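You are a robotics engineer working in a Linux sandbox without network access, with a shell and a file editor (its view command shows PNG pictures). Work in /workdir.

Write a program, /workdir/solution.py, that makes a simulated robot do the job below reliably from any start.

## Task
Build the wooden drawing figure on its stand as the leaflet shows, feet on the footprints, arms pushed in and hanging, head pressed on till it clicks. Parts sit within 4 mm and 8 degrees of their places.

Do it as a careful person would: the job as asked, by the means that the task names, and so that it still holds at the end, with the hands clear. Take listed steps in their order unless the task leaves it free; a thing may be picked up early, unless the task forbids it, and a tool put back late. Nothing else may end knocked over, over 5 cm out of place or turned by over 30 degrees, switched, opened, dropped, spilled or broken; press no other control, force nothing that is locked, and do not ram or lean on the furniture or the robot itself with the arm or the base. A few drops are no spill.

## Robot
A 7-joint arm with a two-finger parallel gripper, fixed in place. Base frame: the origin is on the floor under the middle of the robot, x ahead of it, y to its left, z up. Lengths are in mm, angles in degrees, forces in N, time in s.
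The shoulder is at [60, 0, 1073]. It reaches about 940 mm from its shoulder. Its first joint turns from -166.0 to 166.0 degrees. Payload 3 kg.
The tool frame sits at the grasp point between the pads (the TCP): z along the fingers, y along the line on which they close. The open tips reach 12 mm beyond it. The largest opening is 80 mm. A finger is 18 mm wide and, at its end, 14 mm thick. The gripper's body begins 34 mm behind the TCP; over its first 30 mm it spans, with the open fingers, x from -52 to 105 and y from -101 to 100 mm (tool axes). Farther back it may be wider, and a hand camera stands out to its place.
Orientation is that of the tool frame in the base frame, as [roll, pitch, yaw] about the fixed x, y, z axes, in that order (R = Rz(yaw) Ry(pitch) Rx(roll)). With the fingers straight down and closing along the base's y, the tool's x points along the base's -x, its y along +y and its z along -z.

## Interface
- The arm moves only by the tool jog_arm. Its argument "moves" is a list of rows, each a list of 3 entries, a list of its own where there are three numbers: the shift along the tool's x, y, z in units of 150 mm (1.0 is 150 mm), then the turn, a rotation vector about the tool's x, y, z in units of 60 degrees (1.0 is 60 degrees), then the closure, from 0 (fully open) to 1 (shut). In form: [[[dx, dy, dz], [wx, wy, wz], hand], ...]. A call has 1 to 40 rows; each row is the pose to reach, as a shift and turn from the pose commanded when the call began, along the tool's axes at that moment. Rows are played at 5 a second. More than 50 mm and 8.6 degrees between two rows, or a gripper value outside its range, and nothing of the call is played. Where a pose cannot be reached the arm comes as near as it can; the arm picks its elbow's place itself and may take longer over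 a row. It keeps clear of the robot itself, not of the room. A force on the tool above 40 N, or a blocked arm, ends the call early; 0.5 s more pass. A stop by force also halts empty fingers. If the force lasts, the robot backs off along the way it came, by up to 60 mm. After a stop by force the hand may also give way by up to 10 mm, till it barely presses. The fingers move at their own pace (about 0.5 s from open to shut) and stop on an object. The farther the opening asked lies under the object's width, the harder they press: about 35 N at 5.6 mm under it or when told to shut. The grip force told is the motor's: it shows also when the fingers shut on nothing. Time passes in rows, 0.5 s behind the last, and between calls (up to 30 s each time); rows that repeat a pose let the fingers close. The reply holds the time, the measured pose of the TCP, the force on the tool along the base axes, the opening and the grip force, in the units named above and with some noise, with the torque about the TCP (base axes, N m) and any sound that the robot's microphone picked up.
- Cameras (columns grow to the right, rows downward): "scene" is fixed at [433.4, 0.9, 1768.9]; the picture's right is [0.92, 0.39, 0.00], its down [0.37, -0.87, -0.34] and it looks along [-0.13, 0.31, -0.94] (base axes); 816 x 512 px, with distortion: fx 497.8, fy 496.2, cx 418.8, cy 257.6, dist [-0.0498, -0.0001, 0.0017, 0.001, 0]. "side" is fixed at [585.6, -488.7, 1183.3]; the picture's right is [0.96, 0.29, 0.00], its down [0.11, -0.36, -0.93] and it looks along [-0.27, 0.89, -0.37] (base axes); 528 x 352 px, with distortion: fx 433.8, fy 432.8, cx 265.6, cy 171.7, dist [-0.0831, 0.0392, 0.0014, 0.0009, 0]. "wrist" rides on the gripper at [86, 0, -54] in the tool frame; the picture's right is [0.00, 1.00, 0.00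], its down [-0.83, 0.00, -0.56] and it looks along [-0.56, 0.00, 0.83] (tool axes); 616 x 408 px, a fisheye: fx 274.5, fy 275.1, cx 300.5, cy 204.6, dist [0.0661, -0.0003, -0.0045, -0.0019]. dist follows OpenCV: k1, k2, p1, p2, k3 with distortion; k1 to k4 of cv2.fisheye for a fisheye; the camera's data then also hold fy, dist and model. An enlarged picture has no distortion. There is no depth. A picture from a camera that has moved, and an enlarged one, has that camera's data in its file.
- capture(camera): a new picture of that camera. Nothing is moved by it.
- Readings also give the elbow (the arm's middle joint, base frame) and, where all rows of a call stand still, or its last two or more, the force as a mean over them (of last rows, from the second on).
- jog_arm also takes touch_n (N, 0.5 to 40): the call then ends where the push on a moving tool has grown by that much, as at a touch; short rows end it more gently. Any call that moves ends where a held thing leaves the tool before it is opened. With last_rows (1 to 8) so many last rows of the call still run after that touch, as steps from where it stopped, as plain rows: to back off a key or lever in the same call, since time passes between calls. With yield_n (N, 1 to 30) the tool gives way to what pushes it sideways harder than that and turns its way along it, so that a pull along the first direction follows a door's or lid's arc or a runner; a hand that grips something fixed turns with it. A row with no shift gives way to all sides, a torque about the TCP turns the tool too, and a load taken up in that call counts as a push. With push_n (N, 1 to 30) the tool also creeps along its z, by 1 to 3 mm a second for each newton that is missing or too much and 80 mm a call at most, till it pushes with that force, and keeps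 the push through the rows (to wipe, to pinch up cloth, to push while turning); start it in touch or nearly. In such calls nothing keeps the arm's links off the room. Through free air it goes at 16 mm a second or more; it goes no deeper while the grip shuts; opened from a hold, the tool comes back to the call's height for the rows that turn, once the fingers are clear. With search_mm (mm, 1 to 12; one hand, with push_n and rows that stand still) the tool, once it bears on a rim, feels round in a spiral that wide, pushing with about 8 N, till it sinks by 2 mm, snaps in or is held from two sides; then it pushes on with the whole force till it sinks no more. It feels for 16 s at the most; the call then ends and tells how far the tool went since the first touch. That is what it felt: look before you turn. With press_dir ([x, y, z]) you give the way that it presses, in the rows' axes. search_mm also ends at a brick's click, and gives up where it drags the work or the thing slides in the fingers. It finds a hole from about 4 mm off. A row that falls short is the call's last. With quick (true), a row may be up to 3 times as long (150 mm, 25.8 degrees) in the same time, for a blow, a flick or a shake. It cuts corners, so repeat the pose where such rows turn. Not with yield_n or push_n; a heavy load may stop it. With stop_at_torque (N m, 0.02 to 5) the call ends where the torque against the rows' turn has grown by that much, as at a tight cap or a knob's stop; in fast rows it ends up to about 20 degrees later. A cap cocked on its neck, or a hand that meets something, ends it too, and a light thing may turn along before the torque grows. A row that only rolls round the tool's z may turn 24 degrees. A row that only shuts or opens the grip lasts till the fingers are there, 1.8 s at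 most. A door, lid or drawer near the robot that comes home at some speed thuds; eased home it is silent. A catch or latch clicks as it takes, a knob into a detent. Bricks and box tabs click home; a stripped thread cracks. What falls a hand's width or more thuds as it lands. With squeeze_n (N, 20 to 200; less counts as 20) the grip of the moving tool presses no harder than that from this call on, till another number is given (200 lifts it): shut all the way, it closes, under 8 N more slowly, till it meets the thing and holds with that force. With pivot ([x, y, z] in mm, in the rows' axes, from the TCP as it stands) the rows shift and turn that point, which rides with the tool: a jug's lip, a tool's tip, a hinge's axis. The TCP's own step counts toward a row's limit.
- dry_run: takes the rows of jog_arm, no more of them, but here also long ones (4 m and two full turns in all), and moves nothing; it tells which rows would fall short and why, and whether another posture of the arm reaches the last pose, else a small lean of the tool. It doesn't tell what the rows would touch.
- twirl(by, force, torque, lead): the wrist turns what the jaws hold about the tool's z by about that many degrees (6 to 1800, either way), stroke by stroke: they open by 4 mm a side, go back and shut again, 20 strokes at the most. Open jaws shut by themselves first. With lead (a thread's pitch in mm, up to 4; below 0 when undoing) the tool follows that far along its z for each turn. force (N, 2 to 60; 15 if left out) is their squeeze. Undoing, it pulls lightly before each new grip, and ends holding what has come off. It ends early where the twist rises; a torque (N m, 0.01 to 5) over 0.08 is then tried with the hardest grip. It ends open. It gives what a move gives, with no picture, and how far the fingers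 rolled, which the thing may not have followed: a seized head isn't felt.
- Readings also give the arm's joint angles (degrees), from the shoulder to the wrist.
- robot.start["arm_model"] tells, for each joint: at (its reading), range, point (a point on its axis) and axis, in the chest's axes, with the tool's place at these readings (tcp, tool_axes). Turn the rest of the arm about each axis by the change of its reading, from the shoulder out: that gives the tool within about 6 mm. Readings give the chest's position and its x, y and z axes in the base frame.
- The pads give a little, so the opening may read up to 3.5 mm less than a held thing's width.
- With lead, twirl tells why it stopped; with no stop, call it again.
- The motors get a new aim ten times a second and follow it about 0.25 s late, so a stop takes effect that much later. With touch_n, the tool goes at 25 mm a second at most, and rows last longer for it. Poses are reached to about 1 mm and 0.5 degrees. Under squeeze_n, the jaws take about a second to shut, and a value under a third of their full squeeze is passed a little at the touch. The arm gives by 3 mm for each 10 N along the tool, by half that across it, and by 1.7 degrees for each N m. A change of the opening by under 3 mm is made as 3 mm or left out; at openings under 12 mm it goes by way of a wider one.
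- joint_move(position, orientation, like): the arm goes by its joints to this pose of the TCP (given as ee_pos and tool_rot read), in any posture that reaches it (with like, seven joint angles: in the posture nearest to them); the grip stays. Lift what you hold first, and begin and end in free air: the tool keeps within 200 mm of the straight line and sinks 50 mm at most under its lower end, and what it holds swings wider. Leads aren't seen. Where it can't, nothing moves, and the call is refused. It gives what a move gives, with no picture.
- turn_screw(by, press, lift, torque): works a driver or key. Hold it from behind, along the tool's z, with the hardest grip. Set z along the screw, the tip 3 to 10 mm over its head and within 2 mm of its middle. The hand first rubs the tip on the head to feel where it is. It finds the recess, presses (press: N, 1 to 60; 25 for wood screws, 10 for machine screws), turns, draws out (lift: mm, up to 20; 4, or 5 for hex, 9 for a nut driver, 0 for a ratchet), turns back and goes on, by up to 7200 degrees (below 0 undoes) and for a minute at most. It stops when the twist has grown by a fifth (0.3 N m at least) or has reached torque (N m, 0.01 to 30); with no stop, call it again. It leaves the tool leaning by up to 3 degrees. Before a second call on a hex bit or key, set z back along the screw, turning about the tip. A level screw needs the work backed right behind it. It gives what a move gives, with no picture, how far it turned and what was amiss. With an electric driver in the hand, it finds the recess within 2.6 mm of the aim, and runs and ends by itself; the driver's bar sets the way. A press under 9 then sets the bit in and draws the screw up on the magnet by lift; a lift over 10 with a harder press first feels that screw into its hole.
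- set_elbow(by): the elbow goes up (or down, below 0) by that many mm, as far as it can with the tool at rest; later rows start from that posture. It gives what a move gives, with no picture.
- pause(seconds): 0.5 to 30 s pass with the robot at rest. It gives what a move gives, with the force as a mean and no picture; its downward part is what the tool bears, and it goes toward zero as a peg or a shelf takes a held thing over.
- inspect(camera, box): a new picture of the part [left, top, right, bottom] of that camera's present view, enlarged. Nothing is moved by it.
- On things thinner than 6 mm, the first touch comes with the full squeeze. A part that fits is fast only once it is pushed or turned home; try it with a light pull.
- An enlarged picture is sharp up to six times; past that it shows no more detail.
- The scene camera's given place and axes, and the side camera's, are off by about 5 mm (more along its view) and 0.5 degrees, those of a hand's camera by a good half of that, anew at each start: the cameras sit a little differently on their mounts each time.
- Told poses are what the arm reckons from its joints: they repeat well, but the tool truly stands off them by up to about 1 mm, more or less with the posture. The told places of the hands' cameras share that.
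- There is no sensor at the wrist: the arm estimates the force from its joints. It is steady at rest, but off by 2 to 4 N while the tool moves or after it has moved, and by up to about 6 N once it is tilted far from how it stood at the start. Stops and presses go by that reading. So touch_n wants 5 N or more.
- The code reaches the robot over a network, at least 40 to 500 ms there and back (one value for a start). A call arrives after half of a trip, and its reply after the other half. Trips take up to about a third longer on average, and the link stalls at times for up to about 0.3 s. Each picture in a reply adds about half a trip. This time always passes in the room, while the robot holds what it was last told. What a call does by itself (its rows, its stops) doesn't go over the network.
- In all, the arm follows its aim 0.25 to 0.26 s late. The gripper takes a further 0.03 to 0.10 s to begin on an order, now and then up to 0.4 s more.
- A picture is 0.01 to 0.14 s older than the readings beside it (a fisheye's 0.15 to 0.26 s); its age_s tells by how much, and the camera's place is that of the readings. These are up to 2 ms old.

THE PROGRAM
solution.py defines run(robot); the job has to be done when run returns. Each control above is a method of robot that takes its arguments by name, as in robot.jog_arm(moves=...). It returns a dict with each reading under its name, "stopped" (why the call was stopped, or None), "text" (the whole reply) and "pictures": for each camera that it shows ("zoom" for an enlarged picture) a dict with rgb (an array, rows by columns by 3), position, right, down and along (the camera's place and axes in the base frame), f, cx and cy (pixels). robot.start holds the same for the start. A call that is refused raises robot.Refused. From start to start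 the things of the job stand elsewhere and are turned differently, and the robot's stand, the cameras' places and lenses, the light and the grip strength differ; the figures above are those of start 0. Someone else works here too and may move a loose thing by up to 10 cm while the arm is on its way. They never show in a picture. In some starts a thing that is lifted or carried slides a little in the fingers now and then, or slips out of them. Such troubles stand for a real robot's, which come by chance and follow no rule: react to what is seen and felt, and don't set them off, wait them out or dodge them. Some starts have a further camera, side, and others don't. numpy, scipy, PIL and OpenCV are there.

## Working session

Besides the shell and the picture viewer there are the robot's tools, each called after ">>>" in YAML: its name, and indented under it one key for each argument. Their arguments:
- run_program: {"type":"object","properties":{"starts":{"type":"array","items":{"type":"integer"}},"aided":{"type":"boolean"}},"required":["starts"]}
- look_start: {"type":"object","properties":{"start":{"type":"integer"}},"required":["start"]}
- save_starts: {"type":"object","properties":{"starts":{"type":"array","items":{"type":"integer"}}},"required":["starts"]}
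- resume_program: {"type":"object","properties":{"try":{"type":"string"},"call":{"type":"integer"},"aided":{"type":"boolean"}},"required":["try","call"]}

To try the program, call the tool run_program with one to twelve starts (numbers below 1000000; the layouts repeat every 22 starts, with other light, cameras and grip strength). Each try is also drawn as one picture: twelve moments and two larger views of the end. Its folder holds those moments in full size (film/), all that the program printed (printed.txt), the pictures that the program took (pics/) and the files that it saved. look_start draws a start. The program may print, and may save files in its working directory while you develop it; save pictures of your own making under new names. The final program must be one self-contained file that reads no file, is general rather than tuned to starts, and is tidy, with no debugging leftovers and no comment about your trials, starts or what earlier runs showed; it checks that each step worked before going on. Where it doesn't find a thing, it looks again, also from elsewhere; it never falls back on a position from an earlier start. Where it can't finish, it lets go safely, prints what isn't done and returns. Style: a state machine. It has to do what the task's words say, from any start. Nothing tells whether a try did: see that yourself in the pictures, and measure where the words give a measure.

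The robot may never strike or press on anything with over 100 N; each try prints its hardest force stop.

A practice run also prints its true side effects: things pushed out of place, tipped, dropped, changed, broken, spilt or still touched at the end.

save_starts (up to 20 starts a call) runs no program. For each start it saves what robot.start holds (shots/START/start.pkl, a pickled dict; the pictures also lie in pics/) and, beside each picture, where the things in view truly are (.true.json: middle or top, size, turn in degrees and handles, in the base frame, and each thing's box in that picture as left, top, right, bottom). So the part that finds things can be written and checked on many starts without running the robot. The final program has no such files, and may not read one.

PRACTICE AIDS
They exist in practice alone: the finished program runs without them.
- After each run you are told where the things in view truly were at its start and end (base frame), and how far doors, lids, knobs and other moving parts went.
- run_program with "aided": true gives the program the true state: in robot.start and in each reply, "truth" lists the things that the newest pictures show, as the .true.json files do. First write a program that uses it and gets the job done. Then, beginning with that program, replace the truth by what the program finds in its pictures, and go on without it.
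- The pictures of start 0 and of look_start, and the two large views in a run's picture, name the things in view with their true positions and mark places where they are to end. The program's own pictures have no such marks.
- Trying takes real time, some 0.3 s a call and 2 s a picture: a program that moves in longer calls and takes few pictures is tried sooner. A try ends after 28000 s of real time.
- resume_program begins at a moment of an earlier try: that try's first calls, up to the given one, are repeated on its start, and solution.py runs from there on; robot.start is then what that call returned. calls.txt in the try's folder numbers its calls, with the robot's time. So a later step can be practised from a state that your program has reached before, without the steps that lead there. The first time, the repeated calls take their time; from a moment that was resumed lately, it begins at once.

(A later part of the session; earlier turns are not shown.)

```bash
cd /workdir; cat src/h_job.py | head -330
```

```text
# ---------------------------------------------------------------------------------------------------- the job

class Job:
    """The state machine. A state does one step, checks it and returns the next state; trouble leads to `recover`."""

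    def __init__(self, robot):
        self.robot, self.hand, self.room = robot, Hand(robot), Room()
        self.pilot, self.chain = Pilot(self.hand, self.room), self.hand.chain
        self.plan = None
        self.zones, self.way_back = [], []
        self.at_figure = self.clicked = False
        self.counts, self.collisions, self.replans = Counter(), 0, 0

    def run(self):
        state = self.find_stand
        while state:
            try:
                state = state()
            except Trouble as trouble:
                print(f"{state.__name__}: {trouble}")
                state = self.after_trouble(state, trouble)

    def count(self, event):
        """Counts an event at this stage of the figure, and tells how often it came before."""
        self.counts[event, len(self.room.built)] += 1
        return self.counts[event, len(self.room.built)] - 1

    def so_far(self, event):
        return self.counts[event, len(self.room.built)]

    def gives_up(self):
        return self.so_far("setback") > MOST_SETBACKS or self.collisions > MOST_COLLISIONS

    def facing(self, point):
        """The azimuth from which to look at a point: from the robot, and from a little elsewhere after setbacks."""
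        return azimuth_of(-point) + (0, 12, -12)[self.so_far("setback") % 3]

    def look_again(self, point):
        """Notes that the place round a point, or the board there, is to be surveyed."""
        near = [board.T[:3, 3] for board in self.room.boards if np.linalg.norm(board.T[:2, 3] - point[:2]) < 110]
        centre = near[0] if near else np.r_[point[:2], self.room.table_height + 9]
        if all(np.linalg.norm(centre - zone) > 100 for zone in self.zones):
            self.zones.append(centre)

    def tool_at_goal(self, out=0.0):
        """The tool pose that has the held part so many mm short of its goal."""
        return moved(self.plan.goal.T @ invert(self.hand.load.T), self.plan.goal.out * out)

    # ------------------------------------------------------------------------------------------------ finding

    def find_stand(self):
        hand, room = self.hand, self.room
        hand.slide(moved(hand.at, Z * max(0, START_HEIGHT - hand.at[2, 3])))
        azimuth = (None, 20, 70, -30, 120, -80)[self.count("look round") % 6]
        views = []
        if azimuth is not None:
            spot = 480 * heading(azimuth) + Z * room.table_height
            views = self.pilot.views(spot + lathe((0, 420)), (azimuth + 180, 72, 500))
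        for view in views + [View(self.robot.capture(camera="scene")["pictures"]["scene"], np.ones(3))]:
            centre = view.on_plane(view.centre[None], room.table_height)[0]
            room.stand = find_stand([view], room.table_height, centre, 600)
            if room.stand:
                return self.map_table
        raise Trouble("the stand is not in sight")

    def map_table(self):
        """Finds the leaflet, the boards and the table's edge, and how the hand camera sits on its mount."""
        room, centre = self.room, self.room.stand.T[:3, 3]
        facing, wide = self.facing(centre), []
        for aside in (-250, 0, 250):
            spot = centre + heading(facing + 90) * aside
            wide += self.pilot.views(spot + lathe((0, 420)), (facing - aside / 10, 72, 500))
        stand = wide and find_stand(wide, room.table_height, centre, 150)
        leaflet = stand and find_leaflet(wide, room.table_height, centre)
        if not leaflet:
            raise Trouble("the stand and the leaflet are not both in sight")
        room.stand, room.leaflet, centre = stand, leaflet, stand.T[:3, 3]
        sights = ((0, 85, 300), (110, 65, 230), (50, 60, 200), (0, 45, 200), (-100, 60, 210), (-50, 80, 240))
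        close = self.pilot.views(centre + lathe((0, 75)), *[(facing + a, e, d) for a, e, d in sights])
        mount, fit = fit_mount(close + wide, stand.T)
        if fit.support < SURE_SUPPORT or len(close) < 4:
            raise Trouble("the footprints do not show clearly")
        self.hand.mount, room.stand.T, room.table_height = mount, fit.T, fit.T[2, 3] + stand.shape.low[2]
        room.leaflet = find_leaflet(wide, room.table_height, centre) or leaflet
        room.boards = find_boards(wide, room.table_height, centre, 520, room.leaflet)
        room.table = TableTop(wide, room.table_height, centre, room.boards + [room.stand])
        for board in sorted(room.boards, key=lambda board: -board.T[:3, 3] @ room.leaflet.T[:3, 0]):
            self.look_again(board.T[:3, 3])
        return self.choose

    def survey(self):
        """Finds the things round the next place on the list, from five sides."""
        room, centre = self.room, self.zones.pop(0)
        sights = [(self.facing(centre) + a, e, 450) for a, e in ((-75, 58), (-20, 52), (0, 85), (30, 55), (85, 60))]
        views = self.pilot.views(centre + lathe((-15, 215), (45, 215)), *sights)
        if len(views) < 3:
            raise Trouble("a place on the table cannot be seen from enough sides")
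        for board in find_boards(views, room.table_height, centre, 200, room.leaflet):
            room.boards = [board] + [b for b in room.boards if np.linalg.norm(b.middle - board.middle) > 200]
            room.hanger = find_hanger(views, board) or room.hanger
        wanted = [slot.kind for slot in SLOTS.values() if slot.name not in room.built]
        found, strays = find_parts(views, room, centre, 290, wanted)
        for part in room.loose:
            if (np.linalg.norm(part.middle - centre) > 200 and all(overlap(part, other) < 0.1 for other in found)
                    and sum(other.kind == part.kind for other in found) < wanted.count(part.kind)):
                found.append(part)
        room.loose = found
        room.clutter = np.vstack([room.clutter[np.linalg.norm(room.clutter - centre, axis=1) > 290],
                                  strays[np.linalg.norm(strays - centre, axis=1) < 220]])
        return self.choose

    def search(self):
        """Picks the next place to look for a missing part: round the stand, on the boards, then on the rest of the
        table. Once its slot is checked, too: the part may have come along with its carrier."""
        room, slot = self.room, self.room.open_slots()[0]
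        if self.so_far("search") == 1 and slot.carriers and not self.count("slot check"):
            room.built[slot.name] = Thing(slot.kind, room.seat(slot))
            return self.check
        spots = apply(room.leaflet.T, grid((-175, 175, -600, 600), (-120, -330), (9,)))
        spots = spots[(room.table.depth(spots) > -60) & (np.linalg.norm(spots[:, :2], axis=1) < 900)]
        places = [thing.T[:3, 3] for thing in [room.stand] + room.boards] + list(spots)
        searches = self.count("search")
        if searches >= 2 * len(places):
            return self.finish
        self.look_again(places[searches % len(places)])
        return self.survey

    def find_figure(self):
        """Finds the stand again, with all that is built on it."""
        room, centre = self.room, self.room.stand.T[:3, 3]
        sights = [(self.facing(centre) + a, e, 520) for a, e in ((-50, 60), (0, 75), (50, 60))]
        views = self.pilot.views(centre + lathe((0, 190), (150, 150)), *sights)
        T = find_figure(views, room) if views else None
        if T is None:
            raise Trouble("the stand is not in sight")
        change = T @ invert(room.stand.T)
        if np.linalg.norm((T - room.stand.T)[:3, 3]) > 2.5 or angle_between(T[:3, 0], room.stand.T[:3, 0]) > 3:
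            for thing in [room.stand, *room.built.values()]:
                thing.T = change @ thing.T
        self.at_figure = False
        return self.replan if self.hand.load else self.check

    # ------------------------------------------------------------------------------------------------ taking

    def wants_touch_up(self, slot):
        """Whether a built part is too far off its seat; a leg that carries other parts is left alone for longer."""
        if slot.kind == "head" and not self.clicked:
            return True
        carries = any(slot.name in SLOTS[name].carriers for name in self.room.built)
        most_spin = 2.5 if slot.kind != "lower leg" else 6 if carries else 4
        return not self.room.sits_within(slot, 3 if carries else 2.2, most_spin)

    def choose(self):
        """Plans the next move: a touch-up of a built part, else the next part in the leaflet's order."""
        room, slots = self.room, self.room.open_slots()
        if self.zones:
            return self.survey
        room.slack = 2 if self.so_far("no grip") else 0
        for slot in (SLOTS[name] for name in room.built):
            if self.wants_touch_up(slot) and self.count(f"touch up the {slot.name}") < 3:
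                if slot.kind == "head":
                    return self.press_head
                self.plan = plan_touch_up(room, self.chain, slot)
                if self.plan:
                    return self.approach
        if not slots:
            return self.finish
        parts = [part for part in room.loose if part.kind == slots[0].kind]
        if not parts:
            return self.search
        self.plan = plan_step(room, self.chain, slots)
        if (not self.plan or self.plan.awkward) and self.so_far("detour") < 10:
            bearable = self.plan if self.plan and self.plan.cost < HOPELESS_COST else None
            self.plan = plan_detour(room, self.chain, slots, bearable) or self.plan
            if self.plan and not self.plan.goal.slot:
                self.count("detour")
        if not self.plan and room.slack and (resorts := self.count("last resort")) < 9:
            self.plan = plan_last_resort(room, self.chain, slots[0].kind, resorts % 3 < 2)
        if not self.plan:
            self.count("no grip")
            self.look_again(parts[0].middle)
            raise Trouble(f"the {slots[0].kind} cannot be gripped where it is")
        return self.approach

    def locate(self, part, views):
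        """Measures the part that is about to be gripped."""
        loose, goal = part in self.room.loose, self.plan.goal
        fit = measure_loose(views, self.room, part) if loose else measure_built(views, self.room, goal.slot, False)
        if fit.support < (FAIR_SUPPORT if loose else LEAST_SUPPORT):
            self.look_again(part.middle)
            raise Trouble(f"the {part.kind} is not where it was")
        if not loose:
            goal.T = moved(goal.T, (fit.T - part.T)[:3, 3])
        turned, part.T = rotation_vector(fit.T[:3, :3] @ part.T[:3, :3].T), fit.T
        if np.linalg.norm(turned) > 20:
            raise Trouble(f"the {part.kind} lies otherwise than it seemed")

    def approach(self):
        """Comes up to the part with open jaws, and measures it on the way. Wood where none was calls for a survey."""
        hand, room, part, grip = self.hand, self.room, self.plan.part, self.plan.grip
        hand.set_gap(grip.opening)
        if not self.pilot.travel(approach(grip.on(part), grip.overhead)[-1], like=grip.q):
            raise Trouble(f"there is no clear way to the {part.kind}")
        views = [hand.photograph(part.middle + lathe((0, 130)))]
        if part in room.loose:
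            self.locate(part, views)
            if shows_strays(views[0], room) and not self.count("strays"):
                self.look_again(part.middle)
                return self.survey
        self.way_back = [hand.at]
        if hand.slide(backed(grip.on(part), LAST_LOOK), 5, touch=15):
            self.look_again(part.middle)
            raise Collision(f"the hand met something on the way to the {part.kind}")
        self.locate(part, views + [hand.photograph(part.corners)])
        return self.reach_in

    def reach_in(self):
        """Takes the fingers gently to their place at the part."""
        hand, room, part, grip = self.hand, self.room, self.plan.part, self.plan.grip
        tool = grip.on(part)
        above = room.headroom(apply(tool, np.vstack(hand_pieces(grip.opening)))).min()
        tool = moved(tool, Z * max(0, -GROUND_GRACE - above))
        clearance = Clearance(room, self.chain, part, room.slack + 2.5)
        if clearance.of_hand(approach(tool, False)[:3], grip.opening).min() < 0:
            raise Trouble(f"there is less room round the {part.kind} than it seemed")
        self.way_back.append(backed(tool, LAST_LOOK))
        hand.slide(backed(tool, LAST_LOOK))
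        if hand.slide(backed(tool, 10), 5, touch=10) or hand.slide(tool, 2.5, touch=10):
            if np.linalg.norm((hand.at - tool)[:3, 3]) > 2.5:
                self.look_again(part.middle)
                raise Trouble(f"the fingers met something on the way to the {part.kind}")
            hand.slide(backed(hand.at, 1))
        return self.take if grip.width else self.nudge

    def nudge(self):
        """Pushes the part out of a tight place, and comes back the same way."""
        hand, plan = self.hand, self.plan
        self.room.shunned.append(hand.at)
        self.way_back.append(hand.at)
        hand.slide(moved(hand.at, plan.exit[0]), 10, touch=8)
        self.go_back()
        plan.part.T = plan.goal.T
        self.look_again(plan.part.middle)
        return self.find_figure

    def take(self):
        """Grips the part, and lifts it out unless it is only to be touched up."""
        hand, room, part, grip, tool = self.hand, self.room, self.plan.part, self.plan.grip, self.hand.at
        hold = invert(tool) @ turn(Z, grip.twist, tool[:3, 3]) @ part.T
        hand.set_gap(0)
        if not max(grip.width - 5, EMPTY_GAP) < hand.gap < max(grip.width + 3, grip.opening - 16):
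            self.look_again(part.middle)
            raise Trouble(f"the jaws did not close on the {part.kind}")
        hand.load, self.replans = Thing(part.kind, hold), 0
        if part not in room.loose:
            return self.set_right
        room.loose.remove(part)
        self.way_back = [moved(tool, by) for by in self.plan.exit[::-1]]
        self.go_back()
        return self.carry

    # ------------------------------------------------------------------------------------------------ joining

    def carry(self):
        if not self.pilot.travel(self.tool_at_goal(self.plan.goal.standoff), like=self.plan.q):
            raise Trouble("there is no clear way to the part's place")
        return self.check_hold

    def measure_hold(self):
        """Measures the part in the jaws, and tells how far it is from where it was thought to be."""
        hand = self.hand
        view, part = hand.photograph(hand.carried().corners, of_load=True), hand.carried()
        fit = measure_held(view, self.room, hand.at, part)
        if fit.support >= LEAST_SUPPORT:
            hand.load.T = invert(hand.at) @ fit.T
        if self.plan.goal.slot and fit.support < (SURE_SUPPORT if part.kind == "arm" else FAIR_SUPPORT):
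            raise Trouble(f"the {part.kind} cannot be made out in the jaws")
        return np.linalg.norm(hand.carried().corners - part.corners, axis=1).max()

    def plans_as_held(self, goals, slack):
        grip = replace(self.plan.grip, T=invert(self.hand.load.T))
        return Planner(self.room, self.chain, self.plan.part, slack).placings([grip], goals)

    def check_hold(self):
        """Measures the part in the jaws, and whether the hand still has room at its goal."""
        if not self.plan.grip.by_peg:
            self.measure_hold()
        if not self.plans_as_held([self.plan.goal], 2):
            raise Trouble(f"the {self.hand.load.kind} sits otherwise in the jaws than planned")
        self.hand.slide(self.tool_at_goal(self.plan.goal.standoff))
        return self.align if self.plan.goal.slot else self.set_down

    def replan(self):
        """Finds a goal for the part as it is held; after several tries, a place to put it down for a new grip."""
        room, plans = self.room, []
        self.replans += 1
        if self.plan.goal.slot and self.replans <= 2 and not self.gives_up():
            for slot in sorted(room.open_slots(), key=lambda slot: slot is not self.plan.goal.slot):
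                if slot.kind == self.hand.load.kind and not plans:
                    plans = self.plans_as_held(slot_goals(room, slot), 1)
        hanging = Thing(self.hand.load.kind, pose(self.hand.at[:3, 3], axes(-Z, X)) @ self.hand.load.T)
        for part, lift in product((self.plan.part, hanging), (0, 4, 8, 16)):
            plans = plans or self.plans_as_held(rest_goals(room, part, lift), 1)
        if not plans or self.replans > MOST_SETBACKS:
            return self.finish
        self.plan = plans[0]
        return self.carry

    def sights(self, target, height, count):
        """Poses round the way in, so far short of the goal, from which the camera sees most of the target."""
        hub, clearance = self.tool_at_goal(height), Clearance(self.room, self.chain)
        asides = [0 * Z] + [aside for far in (30, 45, 65) for aside in ring(self.plan.goal.out, far, 12)]
        spots = np.array([moved(hub, aside) for aside in asides])
        merit, chosen = share_in_sight(spots, target, self.hand.gap, self.hand.load.pieces), []
        for i in np.argsort(np.linalg.norm(asides, axis=1) / 300 - merit):
            apart = all(np.linalg.norm((spots[i] - other)[:3, 3]) > 45 for other in chosen)
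            if merit[i] > 0.2 and len(chosen) < count and apart and self.pilot.can_slide(clearance, hub, spots[i], 3):
                chosen.append(spots[i])
        return hub, chosen

    def measure_seat(self, views):
        """Measures what the held part goes onto, and moves the goal along. Of two carriers one may be hidden."""
        room, goal = self.room, self.plan.goal
        fits = {room.built[name]: measure_built(views, room, SLOTS[name], False) for name in goal.slot.carriers}
        fits = fits or {room.stand: measure_footprints(views, room)}
        clearest = max(fits, key=lambda thing: fits[thing].seen)
        change = (fits[clearest].T - clearest.T)[:3, 3]
        for thing, fit in fits.items():
```

```bash
cd /workdir; cat src/h_job.py | tail -n +331
```

```text
            hidden = fit.seen < 25 and thing is not clearest
            if fit.support < LEAST_SUPPORT and not hidden:
                raise Trouble(f"the {thing.kind} is not where it was")
            thing.T = moved(thing.T, change) if hidden else fit.T
        goal.T = room.seat(goal.slot) @ turn(goal.slot.axis, goal.spin)

    def align(self):
        """Looks past the held part at its seat, from afar and then from near by."""
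        hand, room, goal = self.hand, self.room, self.plan.goal
        target = np.vstack([room.built[name].skin for name in goal.slot.carriers] or
                           [apply(room.stand.T, points) for points in FOOTPRINTS])
        near = some(target[np.linalg.norm(target - goal.T[:3, 3], axis=1) < 60], 150)
        self.at_figure, self.way_back, views = True, [hand.at], []
        for height, count in ((goal.standoff, 1), (goal.slot.travel + 12, 2)):
            hub, spots = self.sights(near, height, count)
            hand.slide(hub)
            self.way_back[1:] = [hub]
            for spot in spots:
                hand.slide(spot)
                views.append(hand.photograph(target))
                if spot is spots[-1] and count > 1:
                    self.measure_hold()
                hand.slide(hub)
            if views:
                self.measure_seat(views)
        if not views:
            raise Trouble("the part's seat cannot be seen")
        return self.push_in if goal.slot.kind == "arm" else self.set_on

    def tool_at_joint(self, by):
        """The tool pose, with the attitude that it has now, that has the held part's joint at its goal, shifted."""
        hand, goal = self.hand, self.plan.goal
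        return moved(hand.at, apply(goal.T, goal.slot.joint) + by - apply(hand.carried().T, goal.slot.joint))

    def tries_at_peg(self):
        """Brings the part just short of its peg or hole, first at the measured place and then all round it, starting
        along the camera's line of sight; gives the tool's seated pose for each try."""
        hand, goal = self.hand, self.plan.goal
        across = axes(goal.out, (hand.at @ CAMERA - goal.T)[:3, 3])
        for hop in [0 * Z] + [across @ heading(angle) * 2 for angle in (0, 180, 60, 240, 120, 300)]:
            hand.slide(moved(self.tool_at_goal(goal.slot.travel + 12), hop), 10)
            if hop.any() and self.measure_hold() > 3.5:
                raise Trouble(f"the {goal.slot.name} has slid in the jaws")
            for out in (7.5, 3):
                hand.slide(self.tool_at_joint(hop + goal.out * (goal.slot.travel + out)), 2.5)
            yield self.tool_at_joint(hop)
            hand.slide(self.tool_at_joint(hop + goal.out * (goal.slot.travel + 5)), 3)
        raise Trouble(f"the {goal.slot.name} missed its peg")

    def press(self, seated, force):
        """Goes down till this force is felt, and tells how far above its seated pose the tool is then."""
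        gap = self.hand.gap
        if not self.hand.slide(moved(seated, -Z * (4 + 0.5 * force)), 2, touch=force):
            raise Trouble("nothing was felt where the seat should be")
        if abs(self.hand.gap - gap) > 1.5:
            raise Trouble("the part gave way in the jaws")
        return (self.hand.at - seated)[2, 3]

    def set_on(self):
        """Lowers the part onto its peg. The head stays half way down, to be pressed on later."""
        goal = self.plan.goal
        for seated in self.tries_at_peg():
            height = self.press(seated, 7)
            if height < goal.slot.travel - 3:
                break
        if goal.slot.kind == "head":
            goal.T, self.clicked = moved(goal.T, Z * height), False
        elif height > 2.5:
            self.press(seated, 14)
        return self.release

    def press_head(self):
        """Presses on the head's crown with the shut fingertips till it clicks."""
        hand, room, slot = self.hand, self.room, SLOTS["head"]
        head = room.built["head"]
        crown = apply(head.T, Z * (head.shape.high[2] + FINGER_REACH))
        tools = np.array([pose(crown + 35 * Z, axes(-Z, heading(azimuth))) for azimuth in range(0, 360, 30)])
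        strain = self.chain.postures(tools, lambda q: np.zeros(len(q)))[1]
        hand.set_gap(1)
        if not self.pilot.travel(*tools[np.argsort(strain)]):
            raise Trouble("there is no clear way to the head")
        self.at_figure, self.way_back = True, [hand.at]
        fit = measure_built([hand.photograph(head.corners)], room, slot)
        if fit.support < LEAST_SUPPORT or np.linalg.norm((fit.T - head.T)[:3, 3]) > 6:
            raise Trouble("the head is not where it was")
        touching = pose(crown, hand.at[:3, :3])
        hand.slide(moved(touching, 5 * Z), 10)
        for force in (24, 30):
            hand.slide(moved(touching, -Z * (room.misfit(slot)[0] + 0.5 * force)), 1, touch=force)
            self.clicked |= "snap" in hand.heard or "click" in hand.heard
            if self.clicked:
                break
        self.go_back()
        return self.check

    def lean(self):
        """How far the chest stands back from the arm that is put in."""
        chest = self.room.built["chest block"]
        fit = measure_lean(self.hand.photograph(chest.corners), self.room)
        if fit.support < LEAST_SUPPORT:
            raise Trouble("the chest cannot be watched from here")
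        return (chest.middle - Thing(chest.kind, fit.T).middle) @ self.plan.goal.out

    def tool_at_depth(self, depth):
        """The tool pose, straight on from the present one, that has the held arm's peg so deep in its hole."""
        out, at = self.plan.goal.out, self.hand.at
        return moved(at, out * ((self.tool_at_joint(out * (self.plan.goal.slot.travel - depth)) - at)[:3, 3] @ out))

    def ease_in(self, depth, upright):
        """Takes the peg to this depth, then dips and lifts it till the chest has slipped back over it to `upright`.
        Tells how far the chest still stands back."""
        tool, out = self.tool_at_depth(depth), self.plan.goal.out
        pivot = (tool @ self.hand.load.T)[:3, 3] + 13 * out
        for lift in (0, -1.7, -3.4, 0.8, 2.5, 4.2, 2.5, 0.8, -0.8, -2.5, 0):
            self.hand.slide(turn(np.cross(Z, out), lift, pivot) @ tool, 1, touch=8)
            lean = self.lean() - upright
            if lean < 1.2:
                break
        return lean

    def push_in(self):
        """Works an arm's peg into the chest. The figure gives way too lightly to be felt, so it is watched.
        A peg that has entered is never drawn out again: it would take the chest along."""
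        goal, part = self.plan.goal, self.plan.part
        upright = np.inf
        for _ in self.tries_at_peg():
            upright = min(upright, self.lean())
            if self.ease_in(5.5, upright) < 2.2:
                break
        self.room.built[goal.slot.name], part.T = part, goal.T
        for depth in (10.5, 15):
            lean = self.ease_in(depth, upright)
            if lean > 4:
                self.hand.slide(self.tool_at_depth(depth - lean), 1, touch=8)
                return self.release
        return self.seat_arm(self.tool_at_depth(goal.slot.travel))

    def seat_arm(self, seated):
        """Wiggles an arm a little past its seat, and turns the chest by it till that faces squarely ahead."""
        hand, goal, chest = self.hand, self.plan.goal, self.room.built["chest block"]
        twist = self.room.misfit(SLOTS["chest block"])[1]
        square = turn(Z, -twist, chest.T[:3, 3])
        way = line(hand.at, moved(seated, goal.out * -2.5), 0.5)[-32:]
        hand.trace([moved(tool, Z * math.sin(i * math.pi / 4)) for i, tool in enumerate(way)], touch=8)
        if abs(twist) > 2:
            hand.slide(turn(Z, -math.copysign(TWIST_PLAY, twist), chest.T[:3, 3]) @ square @ seated, 2, touch=8)
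        hand.slide(square @ seated, 2, touch=8)
        goal.T, chest.T = square @ goal.T, square @ chest.T
        return self.release

    def set_right(self):
        """Turns a built part to its place and pushes it home."""
        hand, goal = self.hand, self.plan.goal
        seated = self.tool_at_goal()
        hand.slide(moved(seated, goal.out * max(0, (hand.carried().T - goal.T)[:3, 3] @ goal.out)), 3, touch=12)
        if goal.slot.kind == "arm":
            return self.seat_arm(seated)
        self.press(seated, 7)
        return self.release

    def set_down(self):
        """Lowers the part till it is felt to rest, or till the hand's body is just above the ground."""
        hand = self.hand
        self.way_back = [hand.at]
        spare = self.room.headroom(apply(self.tool_at_goal(), np.vstack(hand_pieces(hand.gap, 0.5)[6:]))).min()
        hand.slide(self.tool_at_goal(8), 10, touch=10)
        hand.slide(self.tool_at_goal(-min(12, spare)), 1.5, touch=6)
        return self.release

    def release(self):
        hand, room, goal = self.hand, self.room, self.plan.goal
        if goal.slot:
            room.built[goal.slot.name] = Thing(goal.slot.kind, goal.T @ turn(goal.slot.axis, -goal.spin))
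        else:
            room.loose.append(hand.carried())
            self.look_again(goal.T[:3, 3])
        self.way_back = [backed(hand.at, BACK_OFF)]
        hand.set_gap(max(self.plan.grip.width, hand.gap) + RELEASE_PLAY)
        hand.wait(1)
        self.go_back()
        return self.finish if self.gives_up() else self.check

    def check(self):
        """Measures the built parts from two or three corners. One that is missed at two looks counts as loose."""
        room, centre = self.room, self.room.stand.T[:3, 3]
        self.at_figure = True
        if room.built:
            points = np.vstack([part.corners for part in room.built.values()])
            corners = azimuth_of(room.stand.T[:3, 0]) + np.arange(45, 360, 90)
            corners = sorted(corners, key=lambda a: angle_between(heading(a), heading(self.facing(centre))))
            has_arm = any(part.kind == "arm" for part in room.built.values())
            distance, elevation = 200 + 0.45 * np.ptp(points[:, 2]), 35 + 8 * (self.so_far("setback") % 2)
            levels = np.arange(centre[2] + 50, points[:, 2].max() + 30, 110)
            bands = [points[np.abs(points[:, 2] - level) < 60] for level in levels]
            bands = [band for band in bands if len(band)]
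            groups = [self.pilot.views(points, (a, elevation, distance), details=bands) for a in corners[:2 + has_arm]]
            groups = [group for group in groups if group]
            if len(groups) < 2:
                raise Trouble("the figure cannot be seen from enough sides")
            reconcile(groups, room)
            fits = {name: measure_built(sum(groups, []), room, SLOTS[name]) for name in room.built}
            missing = [name for name, fit in fits.items() if fit.support < LEAST_SUPPORT and fit.seen > 20]
            if missing and self.count("missing") % 2 == 0:
                raise Trouble(f"the {missing[0]} is not to be seen in its place")
            for name, fit in fits.items():
                room.built[name].T = fit.T
                if name in missing or any(carrier not in room.built for carrier in SLOTS[name].carriers):
                    del room.built[name]
                    self.look_again(centre)
        self.at_figure = False
        return self.choose

    # ------------------------------------------------------------------------------------------------ trouble

    def after_trouble(self, state, trouble):
        """Notes the tool pose that went wrong, and picks the state that deals with it."""
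        if state in (self.approach, self.reach_in, self.take):
            self.room.shunned.append(self.plan.grip.on(self.plan.part))
        elif self.hand.load:
            self.room.shunned.append(self.tool_at_goal())
        self.count("setback")
        self.collisions += isinstance(trouble, Collision)
        if state == self.finish:
            return self.finish if self.count("finish") < 2 else None
        may_put_down = self.hand.load and self.gives_up() and self.count("put down") < 3
        return self.recover if may_put_down or not self.gives_up() else self.finish

    def go_back(self):
        """Takes the hand back into free air."""
        while self.way_back:
            self.hand.slide(self.way_back.pop(), 15)

    def recover(self):
        """Gets the hand clear, then goes on from what it holds and from a new look at the place."""
        hand, room = self.hand, self.room
        if not room.table:
            return self.find_stand
        if hand.load:
            hand.wait(1)
        if hand.load and self.plan.part in room.built.values():
            return self.release
        lost = hand.closure == 1 and not hand.load
        if lost:
            self.look_again(hand.at[:3, 3])
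            if hand.gap > EMPTY_GAP:
                hand.set_gap(max(self.plan.grip.opening, hand.gap + 5))
            slot = self.plan.goal.slot
            if self.at_figure and slot and slot.name not in room.built:
                room.built[slot.name] = Thing(slot.kind, room.seat(slot))
        self.go_back()
        if not hand.load:
            hand.set_gap(80 if hand.closure == 1 else hand.gap)
        if self.at_figure or lost:
            return self.find_figure
        return self.replan if hand.load else self.choose

    def finish(self):
        """Lets go of what is still held, gets clear, and tells what is not done."""
        hand, room = self.hand, self.room
        self.go_back()
        if hand.load:
            ground = room.ground(hand.at[None, :3, 3])[0]
            hand.slide(moved(hand.at, Z * (ground - hand.carried().corners[:, 2].min() - 4)), 10, touch=6)
            self.way_back = [backed(hand.at, BACK_OFF)]
            hand.set_gap(hand.gap + RELEASE_PLAY)
            self.go_back()
        self.pilot.travel(moved(hand.at, Z * 60))
        return None

    def report(self):
        faults = []
        for name, slot in SLOTS.items():
            if name not in self.room.built:
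                faults.append(f"the {name} is not on the figure")
            elif not self.room.sits_within(slot, 4, 8):
                faults.append(f"the {name} does not sit right")
            elif slot.kind == "head" and not self.clicked:
                faults.append("the head has not clicked")
        print("Not done: " + "; ".join(faults) + "." if faults else "The figure is built.")


def run(robot):
    job = Job(robot)
    job.run()
    job.report()
```

```bash
cd /workdir; cat src/e_room.py; cat dev/s14.py
```

```text
# ---------------------------------------------------------------------------------------------------- the room

def hand_boxes(gap, margin):
    """The hand as boxes (low and high corners in the tool frame), grown by `margin` safety margins.

    The fingers come first, then the body, the box at its back, the camera, the flange, its handle and its lead.
    """
    y = gap / 2
    finger = np.array([[-9, y, -8, 9, y + 14, 11.4, 2], [-10, y + 1, -21, 10, y + 21, -8, 2.5],
                       [-11, y + 1, -34, 11, y + 27, -21, 3]])
    boxes = np.vstack([finger, finger[:, [0, 4, 2, 3, 1, 5, 6]] * [1, -1, 1, 1, -1, 1, 1],
                       [[-21, -103, -102, 21, 103, -34, 5], [-32, -50, -102, 32, 50, -76, 5],
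                        [-53, -18, -82, 0, 18, -39, 5], [0, -18, -102, 112, 18, -40, 5],
                        [-45, -45, -165, 45, 45, -100, 6], [-66, -72, -150, 0, 0, -106, 4],
                        [-8, 0, -128, 8, 103, -100, 4]]])
    return boxes[:, :3] - margin * boxes[:, 6:], boxes[:, 3:6] + margin * boxes[:, 6:]


def hand_pieces(gap, margin=1):
    corners = box((0, 0, 0), (1, 1, 1))
    return [low + corners * (high - low) for low, high in zip(*hand_boxes(gap, margin))]


def share_in_sight(tools, points, gap, load=()):
    """For each tool pose, the share of the points that the hand camera sees past the hand and the load's pieces."""
    local = apply(np.linalg.inv(tools @ CAMERA), points)
    rays, flat = local / np.linalg.norm(local, axis=-1, keepdims=True), local[..., :2] / np.maximum(local[..., 2:], 5)
    seen = (np.abs(rays[..., 0]) < 0.75) & (np.abs(rays[..., 1]) < 0.6) & (rays[..., 2] > 0.5)
    for block in [*hand_pieces(gap, 0.5)[:7], *load]:
        cone = apply(invert(CAMERA), block)
        sides = ConvexHull(cone[:, :2] / np.maximum(cone[:, 2:], 5)).equations
        seen &= (flat @ sides[:, :2].T + sides[:, 2]).max(-1) > 0.02
    return seen.mean(1)


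class Cloud:
    """Points on things, sorted into cells so that only those near the hand need be looked at."""

    def __init__(self, points, cell=12):
        _, first, self.cell_of = np.unique(points // cell, axis=0, return_index=True, return_inverse=True)
        self.points, self.span = points.T.astype(np.float32), 1.5 * cell
        self.samples = self.points[:, first]

    def from_hand(self, tools, gap, margin=1):
        """For each tool pose, how far the hand stays from the points (about, 30 at most; below 0 it hits one)."""
        low, high = (corner.astype(np.float32).T[..., None] for corner in hand_boxes(gap, margin))
        middle, half = (low + high) / 2, (high - low) / 2

        def distances(tool, points):
            x, y, z = np.abs((tool[:3, :3].T @ (points - tool[:3, 3:]))[:, None] - middle) - half
            return np.maximum(np.maximum(x, y), z).min(0)

        nearest = []
        for tool in np.reshape(tools, (-1, 4, 4)).astype(np.float32):
            cells = np.flatnonzero(np.abs(self.samples - tool[:3, 3:]).max(0) < 230)
            rough = distances(tool, self.samples[:, cells])
            bound = rough.min(initial=30)
            if bound >= 0:
                near = np.zeros(self.samples.shape[1], bool)
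                near[cells[rough < bound + self.span]] = True
                bound = distances(tool, self.points[:, near[self.cell_of.ravel()]]).min(initial=30)
            nearest.append(bound)
        return np.array(nearest, float)


class Room:
    """What is known of the table and the things on it.

    `shunned` lists tool poses at which a step went wrong. Plans may cut the safety margins by `slack`.
    """

    def __init__(self):
        self.table_height = NOMINAL_TABLE_HEIGHT
        self.table = None
        self.stand = self.leaflet = self.hanger = None
        self.boards, self.loose, self.built = [], [], {}
        self.clutter = np.zeros((0, 3))
        self.shunned, self.slack = [], 0

    def fixtures(self):
        return [thing for thing in (self.stand, self.leaflet, self.hanger) if thing]

    def parts(self):
        return self.loose + list(self.built.values())

    def ground(self, points, rim=2):
        """The height of what lies under each point: the table, or a board or the stand, grown by `rim`."""
        height = np.full(points.shape[:-1], float(self.table_height))
        for board in self.boards:
            within = np.all(np.abs(apply(invert(board.T), points)[..., :2]) < board.shape.high[:2] + rim, -1)
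            height[within] = board.T[2, 3]
        if self.stand:
            within = np.linalg.norm(points[..., :2] - self.stand.T[:2, 3], axis=-1) < self.stand.shape.high[0] + rim
            height[within] = self.stand.T[2, 3]
        return height

    def hover(self, part):
        """How far a part is above what it would rest on. It may lie against an edge."""
        return np.min(part.corners[:, 2] - self.ground(part.corners, -3))

    def headroom(self, points):
        """How far points are above the ground and before the wall; till the leaflet is seen, above all things."""
        if not self.leaflet:
            return points[..., 2] - self.table_height - TALLEST_THING
        before_wall = self.leaflet.shape.high[1] - apply(invert(self.leaflet.T), points)[..., 1]
        return np.minimum(points[..., 2] - self.ground(points), before_wall)

    def obstacles(self, without=None):
        pins = [apply(board.T, BOARD_PINS) for board in self.boards
                if not self.hanger or np.linalg.norm(self.hanger.T[:3, 3] - board.T[:3, 3]) > 200]
        things = [thing.skin for thing in self.fixtures() + self.parts() if thing is not without]
        return np.vstack([self.clutter] + pins + things)

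    def drawn(self, name):
        """A slot's pose as the leaflet shows it."""
        return self.stand.T @ SLOTS[name].T

    def seat(self, slot):
        """A slot's pose on its carriers as they were last seen."""
        T = self.drawn(slot.name)
        if not slot.carriers:
            return T
        if slot.kind == "arm":
            return self.built["chest block"].T @ invert(self.drawn("chest block")) @ T
        tips = [Z * self.built[name].shape.high[2] for name in slot.carriers]
        seen = np.array([apply(self.built[name].T, tip) for name, tip in zip(slot.carriers, tips)])
        drawn = np.array([apply(self.drawn(name), tip) for name, tip in zip(slot.carriers, tips)])
        twist = azimuth_of((seen[-1] - seen[0]) @ T[:3, :3]) if len(tips) > 1 else 0
        return moved(T @ turn(Z, twist), np.mean(seen - drawn, 0))

    def misfit(self, slot):
        """How far a built part stands out of its seat, and how far it is turned about its peg where that matters."""
        local = invert(self.seat(slot)) @ self.built[slot.name].T
        return local[:3, 3] @ slot.axis, 0.0 if slot.kind in ROUND else rotation_vector(local[:3, :3]) @ slot.axis

    def sits_within(self, slot, most_out, most_spin):
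        out, spin = self.misfit(slot)
        return out <= most_out and abs(spin) <= most_spin

    def open_slots(self):
        """The empty slots of the first step that is not done."""
        return next(filter(None, ([slot for slot in step if slot.name not in self.built] for step in STEPS)), [])

    def after(self, plan):
        """The room as it will be once a plan is carried out."""
        room, slot = copy.copy(self), plan.goal.slot
        room.loose = [other for other in self.loose if other is not plan.part]
        if slot:
            room.built = {**self.built, slot.name: Thing(slot.kind, self.seat(slot))}
        else:
            room.loose.append(Thing(plan.part.kind, plan.goal.T))
        return room


class Clearance:
    """Tells how near the robot comes to the room's things, leaving one of them out; `slack` cuts the margins."""

    def __init__(self, room, chain, without=None, slack=0):
        self.room, self.chain, self.slack = room, chain, slack
        points = np.vstack([room.obstacles(without), np.zeros(3)])
        self.cloud, self.tree = Cloud(points), cKDTree(points)

    def of_hand(self, tools, gaps):
        """The hand's distance from things at these poses and openings; below 0 also in the ground or the wall."""
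        tools = np.reshape(tools, (-1, 4, 4))
        gaps, distance = np.broadcast_to(gaps, len(tools)), np.zeros(len(tools))
        for gap in np.unique(gaps):
            rows = np.flatnonzero(gaps == gap)
            depth = self.room.headroom(apply(tools[rows], np.vstack(hand_pieces(gap)))).min(1)
            distance[rows] = np.where(depth < 0, depth, np.inf)
            rows = rows[depth > -5]
            distance[rows] = np.minimum(distance[rows], self.cloud.from_hand(tools[rows], gap))
        return distance + self.slack

    def of_load(self, poses, shape):
        """The distance from things of a carried part at these poses."""
        points = apply(np.reshape(poses, (-1, 4, 4)), shape.skin[::3])
        return np.minimum(self.tree.query(points, distance_upper_bound=60)[0].min(1), 60) - 2

    def of_links(self, q):
        """The distance from things of the wrist and the forearm, taken as balls."""
        tools, joints, directions = self.chain.forward(q)
        elbow, wrist, hinge = joints[:, 3], joints[:, 4], directions[:, 5]
        balls = [(apply(tools, [[0, 0, z]])[:, 0], 55) for z in (-190, -245)]
        balls += [(wrist + side * hinge, 66) for side in (-65, 0, 65)]
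        balls += [(wrist + share * (elbow - wrist), 95) for share in (0.25, 0.5, 0.75, 1)]
        gaps = [np.minimum(self.tree.query(centre, distance_upper_bound=radius + 30)[0], self.room.headroom(centre))
                - radius for centre, radius in balls]
        return np.min(gaps, 0) + 3 * self.slack
from t12 import *
def mk(run,call,name,start):
    d=state(run,call,name); h=object.__new__(Hand); h.chain=Chain(pickle.load(open(f'../shots/{start}/start.pkl','rb'))); vars(h.chain).update(d['chain']); vars(h).update(d['hand']); return d,h,Pilot(h,d['room'])
if __name__=='__main__':
  for call in (719,803,924):
    d,h,P=mk('032_start8',call,'recover',8); plan=d['plan']; room=d['room']
    goal=moved(plan.goal.T@invert(h.load.T),plan.goal.out*plan.goal.standoff); cl=Clearance(room,h.chain)
    (q,),(ok,)=h.chain.solve(goal,[plan.q],ease=False,steps=20)
    print(call,'from',h.q.round(),h.at[:3,3].round(),'to',q.round(),goal[:3,3].round(),ok,'space',P.free_space(cl,np.array([h.at,goal]),np.array([h.q,q])))
    ends,q_ends=np.array([h.at,goal]),np.array([h.q,q]); low,high=np.sort(ends[:,2,3])
    for level in high+np.array([0,50,120,230,380]):
        raised=np.array([moved(T,Z*max(0,level-T[2,3])) for T in ends]); qr,ok=h.chain.solve(raised,q_ends,ease=False,steps=20)
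        t,qq=P.leg(raised[0],qr[0],raised[1],qr[1])
        print('   ',level.round(),ok,'hand',cl.of_hand(t,h.gap).min().round(),'links',cl.of_links(qq).min().round(),'load',cl.of_load(t@h.load.T,h.load.shape).min().round(),'zmin',t[:,2,3].min().round(),'wall',room.headroom(t[:,:3,3]).min().round())
```

```bash
cd /workdir; cat src/a_head.py | sed -n 1,301p | cut -c1-130
```

```text
"""Builds the wooden drawing figure on its stand.

Things are found and measured by matching their known outlines to pictures of the hand camera. A state machine
then takes the parts in the leaflet's order: look, grip, measure the part in the hand, put it on, check it.
Lengths are in mm, angles in degrees, forces in N. A pose is a 4 x 4 matrix, in the base frame unless named otherwise.
"""
import copy
import math
from collections import Counter
from dataclasses import dataclass, replace
from itertools import islice, product, takewhile

import cv2
import numpy as np
from scipy import ndimage
from scipy.spatial import ConvexHull, cKDTree
from scipy.spatial.transform import Rotation

X, Y, Z = np.eye(3)


# ---------------------------------------------------------------------------------------------------- geometry

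def unit(v):
    return np.asarray(v, float) / np.linalg.norm(v)


def heading(azimuth):
    return np.array([math.cos(math.radians(azimuth)), math.sin(math.radians(azimuth)), 0.0])


def azimuth_of(v):
    return math.degrees(math.atan2(v[1], v[0]))


def angle_between(a, b):
    return math.degrees(math.acos(np.clip(unit(a) @ unit(b), -1, 1)))


def pose(p=(0, 0, 0), R=np.eye(3)):
    T = np.eye(4)
    T[:3, :3], T[:3, 3] = R, p
    return T


def shift(x=0.0, y=0.0, z=0.0):
    return pose((x, y, z))


def moved(T, by):
    T = np.array(T, float)
    T[..., :3, 3] += by
    return T


def turn(axis, degrees, about=(0, 0, 0)):
    R = Rotation.from_rotvec(np.multiply(axis, degrees), degrees=True).as_matrix()
    return pose(about - R @ about, R)


def axes(z, x):
    """The rotation with this z axis whose x axis is nearest to x."""
    z = unit(z)
    x = unit(x - z * (x @ z))
    return np.column_stack([x, np.cross(z, x), z])


def apply(T, points):
    """Points moved by a pose, or by each of several poses."""
    moved_points = np.asarray(points, float) @ np.swapaxes(T[..., :3, :3], -1, -2)
    return moved_points + (T[:3, 3] if T.ndim == 2 else T[:, None, :3, 3])


def invert(T):
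    return pose(-T[:3, :3].T @ T[:3, 3], T[:3, :3].T)


def rotation_vector(R):
    return Rotation.from_matrix(R).as_rotvec(degrees=True)


def backed(tools, distance):
    return tools @ shift(z=-distance)


def line(start, end, step=8):
    """The poses on a straight way, with the end's attitude."""
    way = (start - end)[:3, 3]
    return np.array([moved(end, way * share) for share in np.linspace(1, 0, int(np.linalg.norm(way) / step) + 2)])


def ring(axis, radius, count):
    """Shifts all round, square to an axis."""
    return [axes(axis, unit((1, 2, 3))) @ heading(360 * i / count) * radius for i in range(count)]


def grid(*ticks):
    return np.stack(np.meshgrid(*ticks, indexing="ij"), -1).reshape(-1, len(ticks))


def box(low, high):
    return grid(*zip(low, high)).astype(float)


def lathe(*rings, at=(0, 0, 0)):
    """Points of a convex turned body; a ring is (z, radius) or (z, half width along x, half width along y)."""
    a = np.linspace(0, 2 * np.pi, 40, endpoint=False)
    return np.vstack([np.column_stack([r[1] * np.cos(a), r[-1] * np.sin(a), np.full(len(a), r[0])])
                      for r in rings]) + at


def peg(root, tip):
    return lathe((root, 3.5), (tip - 1.7, 3.5), (tip, 2.35))


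class Shape:
    """A body made of convex pieces, in its own frame."""

    def __init__(self, *pieces, cell=3.0):
        self.pieces = pieces
        self.corners = np.vstack(pieces)
        self.low, self.high = self.corners.min(0), self.corners.max(0)
        self.middle = (self.low + self.high) / 2
        self.radius = np.linalg.norm(self.corners - self.middle, axis=1).max()
        self.faces = [ConvexHull(p, qhull_options="QJ").equations for p in pieces]
        cells = grid(*[np.arange(m - cell * n, m + cell * n + 1, cell)
                       for m, n in zip(self.middle, np.ceil((self.high - self.middle) / cell) + 3)])
        depth, normal = self.distance(cells)
        self.inside = cells[depth < 0]
        self.around = cells[(depth > 1.5 * cell) & (depth < 3 * cell)]
        near = np.abs(depth) < cell * 0.6
        self.skin, self.normals = cells[near] - depth[near, None] * normal[near], normal[near]

    def distance(self, points):
        """How far points lie outside the body (about), and the outward direction there."""
        depth, normal = np.full(len(points), np.inf), np.zeros((len(points), 3))
        for faces in self.faces:
            gaps = points @ faces[:, :3].T + faces[:, 3]
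            face, gap = gaps.argmax(1), gaps.max(1)
            nearer = gap < depth
            depth[nearer], normal[nearer] = gap[nearer], faces[face[nearer], :3]
        return depth, normal


@dataclass(eq=False)
class Thing:
    kind: str
    T: np.ndarray

    @property
    def shape(self):
        return SHAPES[self.kind]

    @property
    def middle(self):
        return apply(self.T, self.shape.middle)

    @property
    def corners(self):
        return apply(self.T, self.shape.corners)

    @property
    def pieces(self):
        return [apply(self.T, p) for p in self.shape.pieces]

    @property
    def skin(self):
        return apply(self.T, self.shape.skin)


# ---------------------------------------------------------------------------------------------------- the kit
# A part's frame: the origin in the mouth of its hole, z up as built, toes towards -y. An arm's origin is in its
# shoulder ball, with the peg along x. The stand's origin is on its top, between the pins.

HALF_FOOT = np.array([[7.9, 10.6, 0], [10.1, -19.1, 0], [5.2, -34.6, 0], [6.5, 10.7, 11], [8.6, -6.4, 10.2],
                      [9.4, -20.8, 6.9], [5.5, -34.5, 4.9]])
SHAPES = {
    "lower leg": Shape(np.vstack([HALF_FOOT, HALF_FOOT * [-1, 1, 1]]),
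                       lathe((10.5, 5), (13.1, 7.1), (16.7, 8), (19.1, 7.5), (21.2, 6.5)),
                       lathe((21.2, 6.7), (40, 8.85), (59.5, 10.5), (71, 9.3)),
                       lathe((70.5, 7.6), (72.4, 8.7), (77.8, 9.45), (81.2, 8.95), (83.9, 7.1)), peg(83.9, 100)),
    "thigh": Shape(lathe((0, 9.3), (20, 11.2), (44.7, 12.5), (56.7, 10.5)),
                   lathe((56.7, 8.4), (60.3, 10.1), (63.6, 10.45), (67.7, 9.55), (70.8, 7.2)), peg(70.8, 84.9)),
    "hip block": Shape(lathe((0, 26.5), (3, 28.95), (11.1, 29.4), (24.1, 26.85), (31.6, 23.15), (33.8, 20.2))
                       * [1, 0.62, 1], peg(33.8, 70)),
    "waist ball": Shape(lathe((0, 14.65), (5, 16.55), (9, 17), (13, 16.55), (18, 14.55))),
    "chest block": Shape(lathe((0, 20.7), (19, 27), (40.2, 30.9), (53.5, 30.6), (58.6, 26), (62.8, 6.4))
                         * [1, 0.6, 1], peg(62, 73.8)),
    "head": Shape(lathe((0, 7.52), (11, 7.52)),
                  lathe((11, 7.55), (15, 11), (23.8, 14.15), (34, 15.5), (43, 14.3), (49.6, 10.45), (52.6, 4.8))),
    "arm": Shape(lathe(*[(11 * math.sin(a), 11 * math.cos(a)) for a in np.linspace(-1.4, 1.4, 11)]),
                 peg(8, 27)[:, [2, 0, 1]],
                 lathe((-8, 7.4), (-21.6, 8.3), (-56, 6.5)), lathe((-56, 6.4), (-67, 6.7), (-80, 6), (-108, 4.1)),
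                 lathe((-108, 3, 4.5), (-117.3, 3.7, 8.7), (-128, 2.9, 6.4), (-132, 0.9, 2.2))),
    "stand": Shape(lathe((-22, 72), (0, 72)), *[lathe((0, 3), (20, 3), at=(x, 0, 0)) for x in (-17, 17)], cell=5),
    "board": Shape(box((-130, -150, -9), (130, 150, 0)), cell=8),
    "hanger": Shape(box((-12, -12, 0), (12, 12, 128)), box((-30.5, -12, 128), (30.5, 12, 152)), cell=4),
    "leaflet": Shape(np.vstack([box((-210, 0, 0), (210, 4, 0)), box((-210, 189, 265), (210, 193, 265))]), cell=12),
}
FOOTPRINTS = [lathe((0, 12.1, 26.1), at=(x, -12, 0)) for x in (-17, 17)]
ROUND = ("thigh", "waist ball", "head")
# The ways a part can rest: what points up then, and the step in degrees at which its heading is tried.
RESTING = {
    "lower leg": [(Z, 15), ((1, 0.15, 0), 12), ((-1, 0.15, 0), 12), (-Y, 12)],
    "thigh": [(Z, 360), ((1, 0, -0.03), 12)],
    "hip block": [(Z, 15), (Y, 15)],
    "waist ball": [(Z, 360), ((0.5, 0, 0.87), 45), (X, 30)],
    "chest block": [(Z, 15), ((0, 1, 0.1), 15)],
    "head": [((0.97, 0, 0.22), 15), (Z, 360)],
    "arm": [((-0.25, 0.97, 0), 8), ((-0.25, -0.97, 0), 8), (X, 8), ((0.7, 0.7, 0), 8), ((0.7, -0.7, 0), 8)],
}
HANGER_ON_BOARD = shift(-20, 75)
BOARD_PINS = np.vstack([lathe((3, 3), (9, 3), at=(x, y, 0))[::10]
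                        for x, y in ((-3, 14), (75, 23), (-8, -86), (71, -81))])


@dataclass
class Site:
    """Where a part may be gripped: a height on its axis and its width there. The jaws may have any heading round the
    axis unless `spins` are given (at 0 they close along y), and are square to it unless `skew` says otherwise.
    The place lies `aside` of the axis along x."""
    height: float
    width: float
    cost: float = 0
    spins: tuple = ()
    skew: float = 0
    aside: float = 0


GRIP_SITES = {
    "lower leg": [Site(69, 21), Site(56, 21.5, 0.1), Site(42, 19.5, 0.5), Site(93, 7, 1.5), Site(96, 7, 2.5)],
    "thigh": [Site(52, 25), Site(43, 25.5), Site(28, 24.5, 0.4), Site(79, 7, 1.5), Site(82, 7, 2.5)],
    "hip block": [Site(47, 7), Site(58, 7, 0.3), Site(16, 37, 0.4, (0, 180)), Site(14, 59, 1, (90, 270))],
    "waist ball": [Site(9, 34), *[Site(9, 34.5, 1.5, skew=a) for a in (-30, 30)], Site(9, 18, 3, (0,), 90)],
    "chest block": [Site(44, 37, 0, (0, 180)), Site(32, 37, 0.5, (0, 180)), Site(44, 62, 0.6, (90, 270)),
                    Site(69, 7, 2)],
    "head": [Site(33, 31), Site(26.3, 54, 4, skew=90)],
    "arm": [Site(-30, 17, 0.3), Site(-44, 16), Site(-55, 14.5), Site(-66, 13.5), Site(-76, 13.5, 0.15),
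            Site(-88, 12.5, 0.5), Site(-100, 11, 1.2), Site(-118, 8, 3, (90, 270)), Site(-15, 16, 3)],
}
ARM_PEG_SITES = [Site(0, 7, 0, (90,), 90, 20), Site(0, 7, 0, (270,), -90, 20)]
MOST_TWIST = {"arm": 45, "thigh": 45, "lower leg": 45, "head": 30}


@dataclass(eq=False)
class Slot:
    """A place in the figure: its pose on the stand, the slots whose pegs or holes take it, and the way in."""
    name: str
    kind: str
    T: np.ndarray
    carriers: tuple
    travel: float

    @property
    def axis(self):
        """The direction in which the part comes off, in its own frame."""
        return -X if self.kind == "arm" else Z

    @property
    def joint(self):
        """The point of the part that meets its carrier first: its peg's tip or its hole's mouth."""
        return 27 * X if self.kind == "arm" else 0 * Z


SIDES = {"right": -1, "left": 1}
STEPS = [
    [Slot(f"{side} lower leg", "lower leg", shift(17 * s), (), 20) for side, s in SIDES.items()],
    [Slot(f"{side} thigh", "thigh", shift(17 * s, 0, 84), (f"{side} lower leg",), 16) for side, s in SIDES.items()],
    [Slot("hip block", "hip block", shift(z=155), ("right thigh", "left thigh"), 14)],
    [Slot("waist ball", "waist ball", shift(z=189), ("hip block",), 36)],
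    [Slot("chest block", "chest block", shift(z=207), ("hip block",), 18)],
    [Slot("head", "head", shift(z=269), ("chest block",), 12)],
    [Slot(f"{side} arm", "arm", shift(42 * s, 0, 252.9) @ turn(Z, 90 + 90 * s), ("chest block",), 16)
     for side, s in SIDES.items()],
]
SLOTS = {slot.name: slot for step in STEPS for slot in step}

NOMINAL_TABLE_HEIGHT = 741
TALLEST_THING = 280
TRANSIT_MARGIN = 18
CARRY_STEP = 25
RELEASE_PLAY = 8
TWIST_PLAY = 4
LAST_LOOK = 45
BACK_OFF = 75
EMPTY_GAP = 2
FINGER_REACH = 11.5
GROUND_GRACE = 0.7
WRIST_BACK, WRIST_ASIDE, WRIST_REACH = 210, 88, 712
NUDGE_GAP = 1
NUDGE_LENGTHS = (20, 45, 75, 110)
CAMERA = pose((86, 0, -54), axes((-0.5624, 0, 0.8269), Y))
START_HEIGHT = 1150
SURE_SUPPORT = 0.8
GOOD_SUPPORT = 0.6
FAIR_SUPPORT = 0.5
LEAST_SUPPORT = 0.35
AWKWARD_COST = 6.5
HOPELESS_COST = 10
MOST_SETBACKS = 16
MOST_COLLISIONS = 2
```

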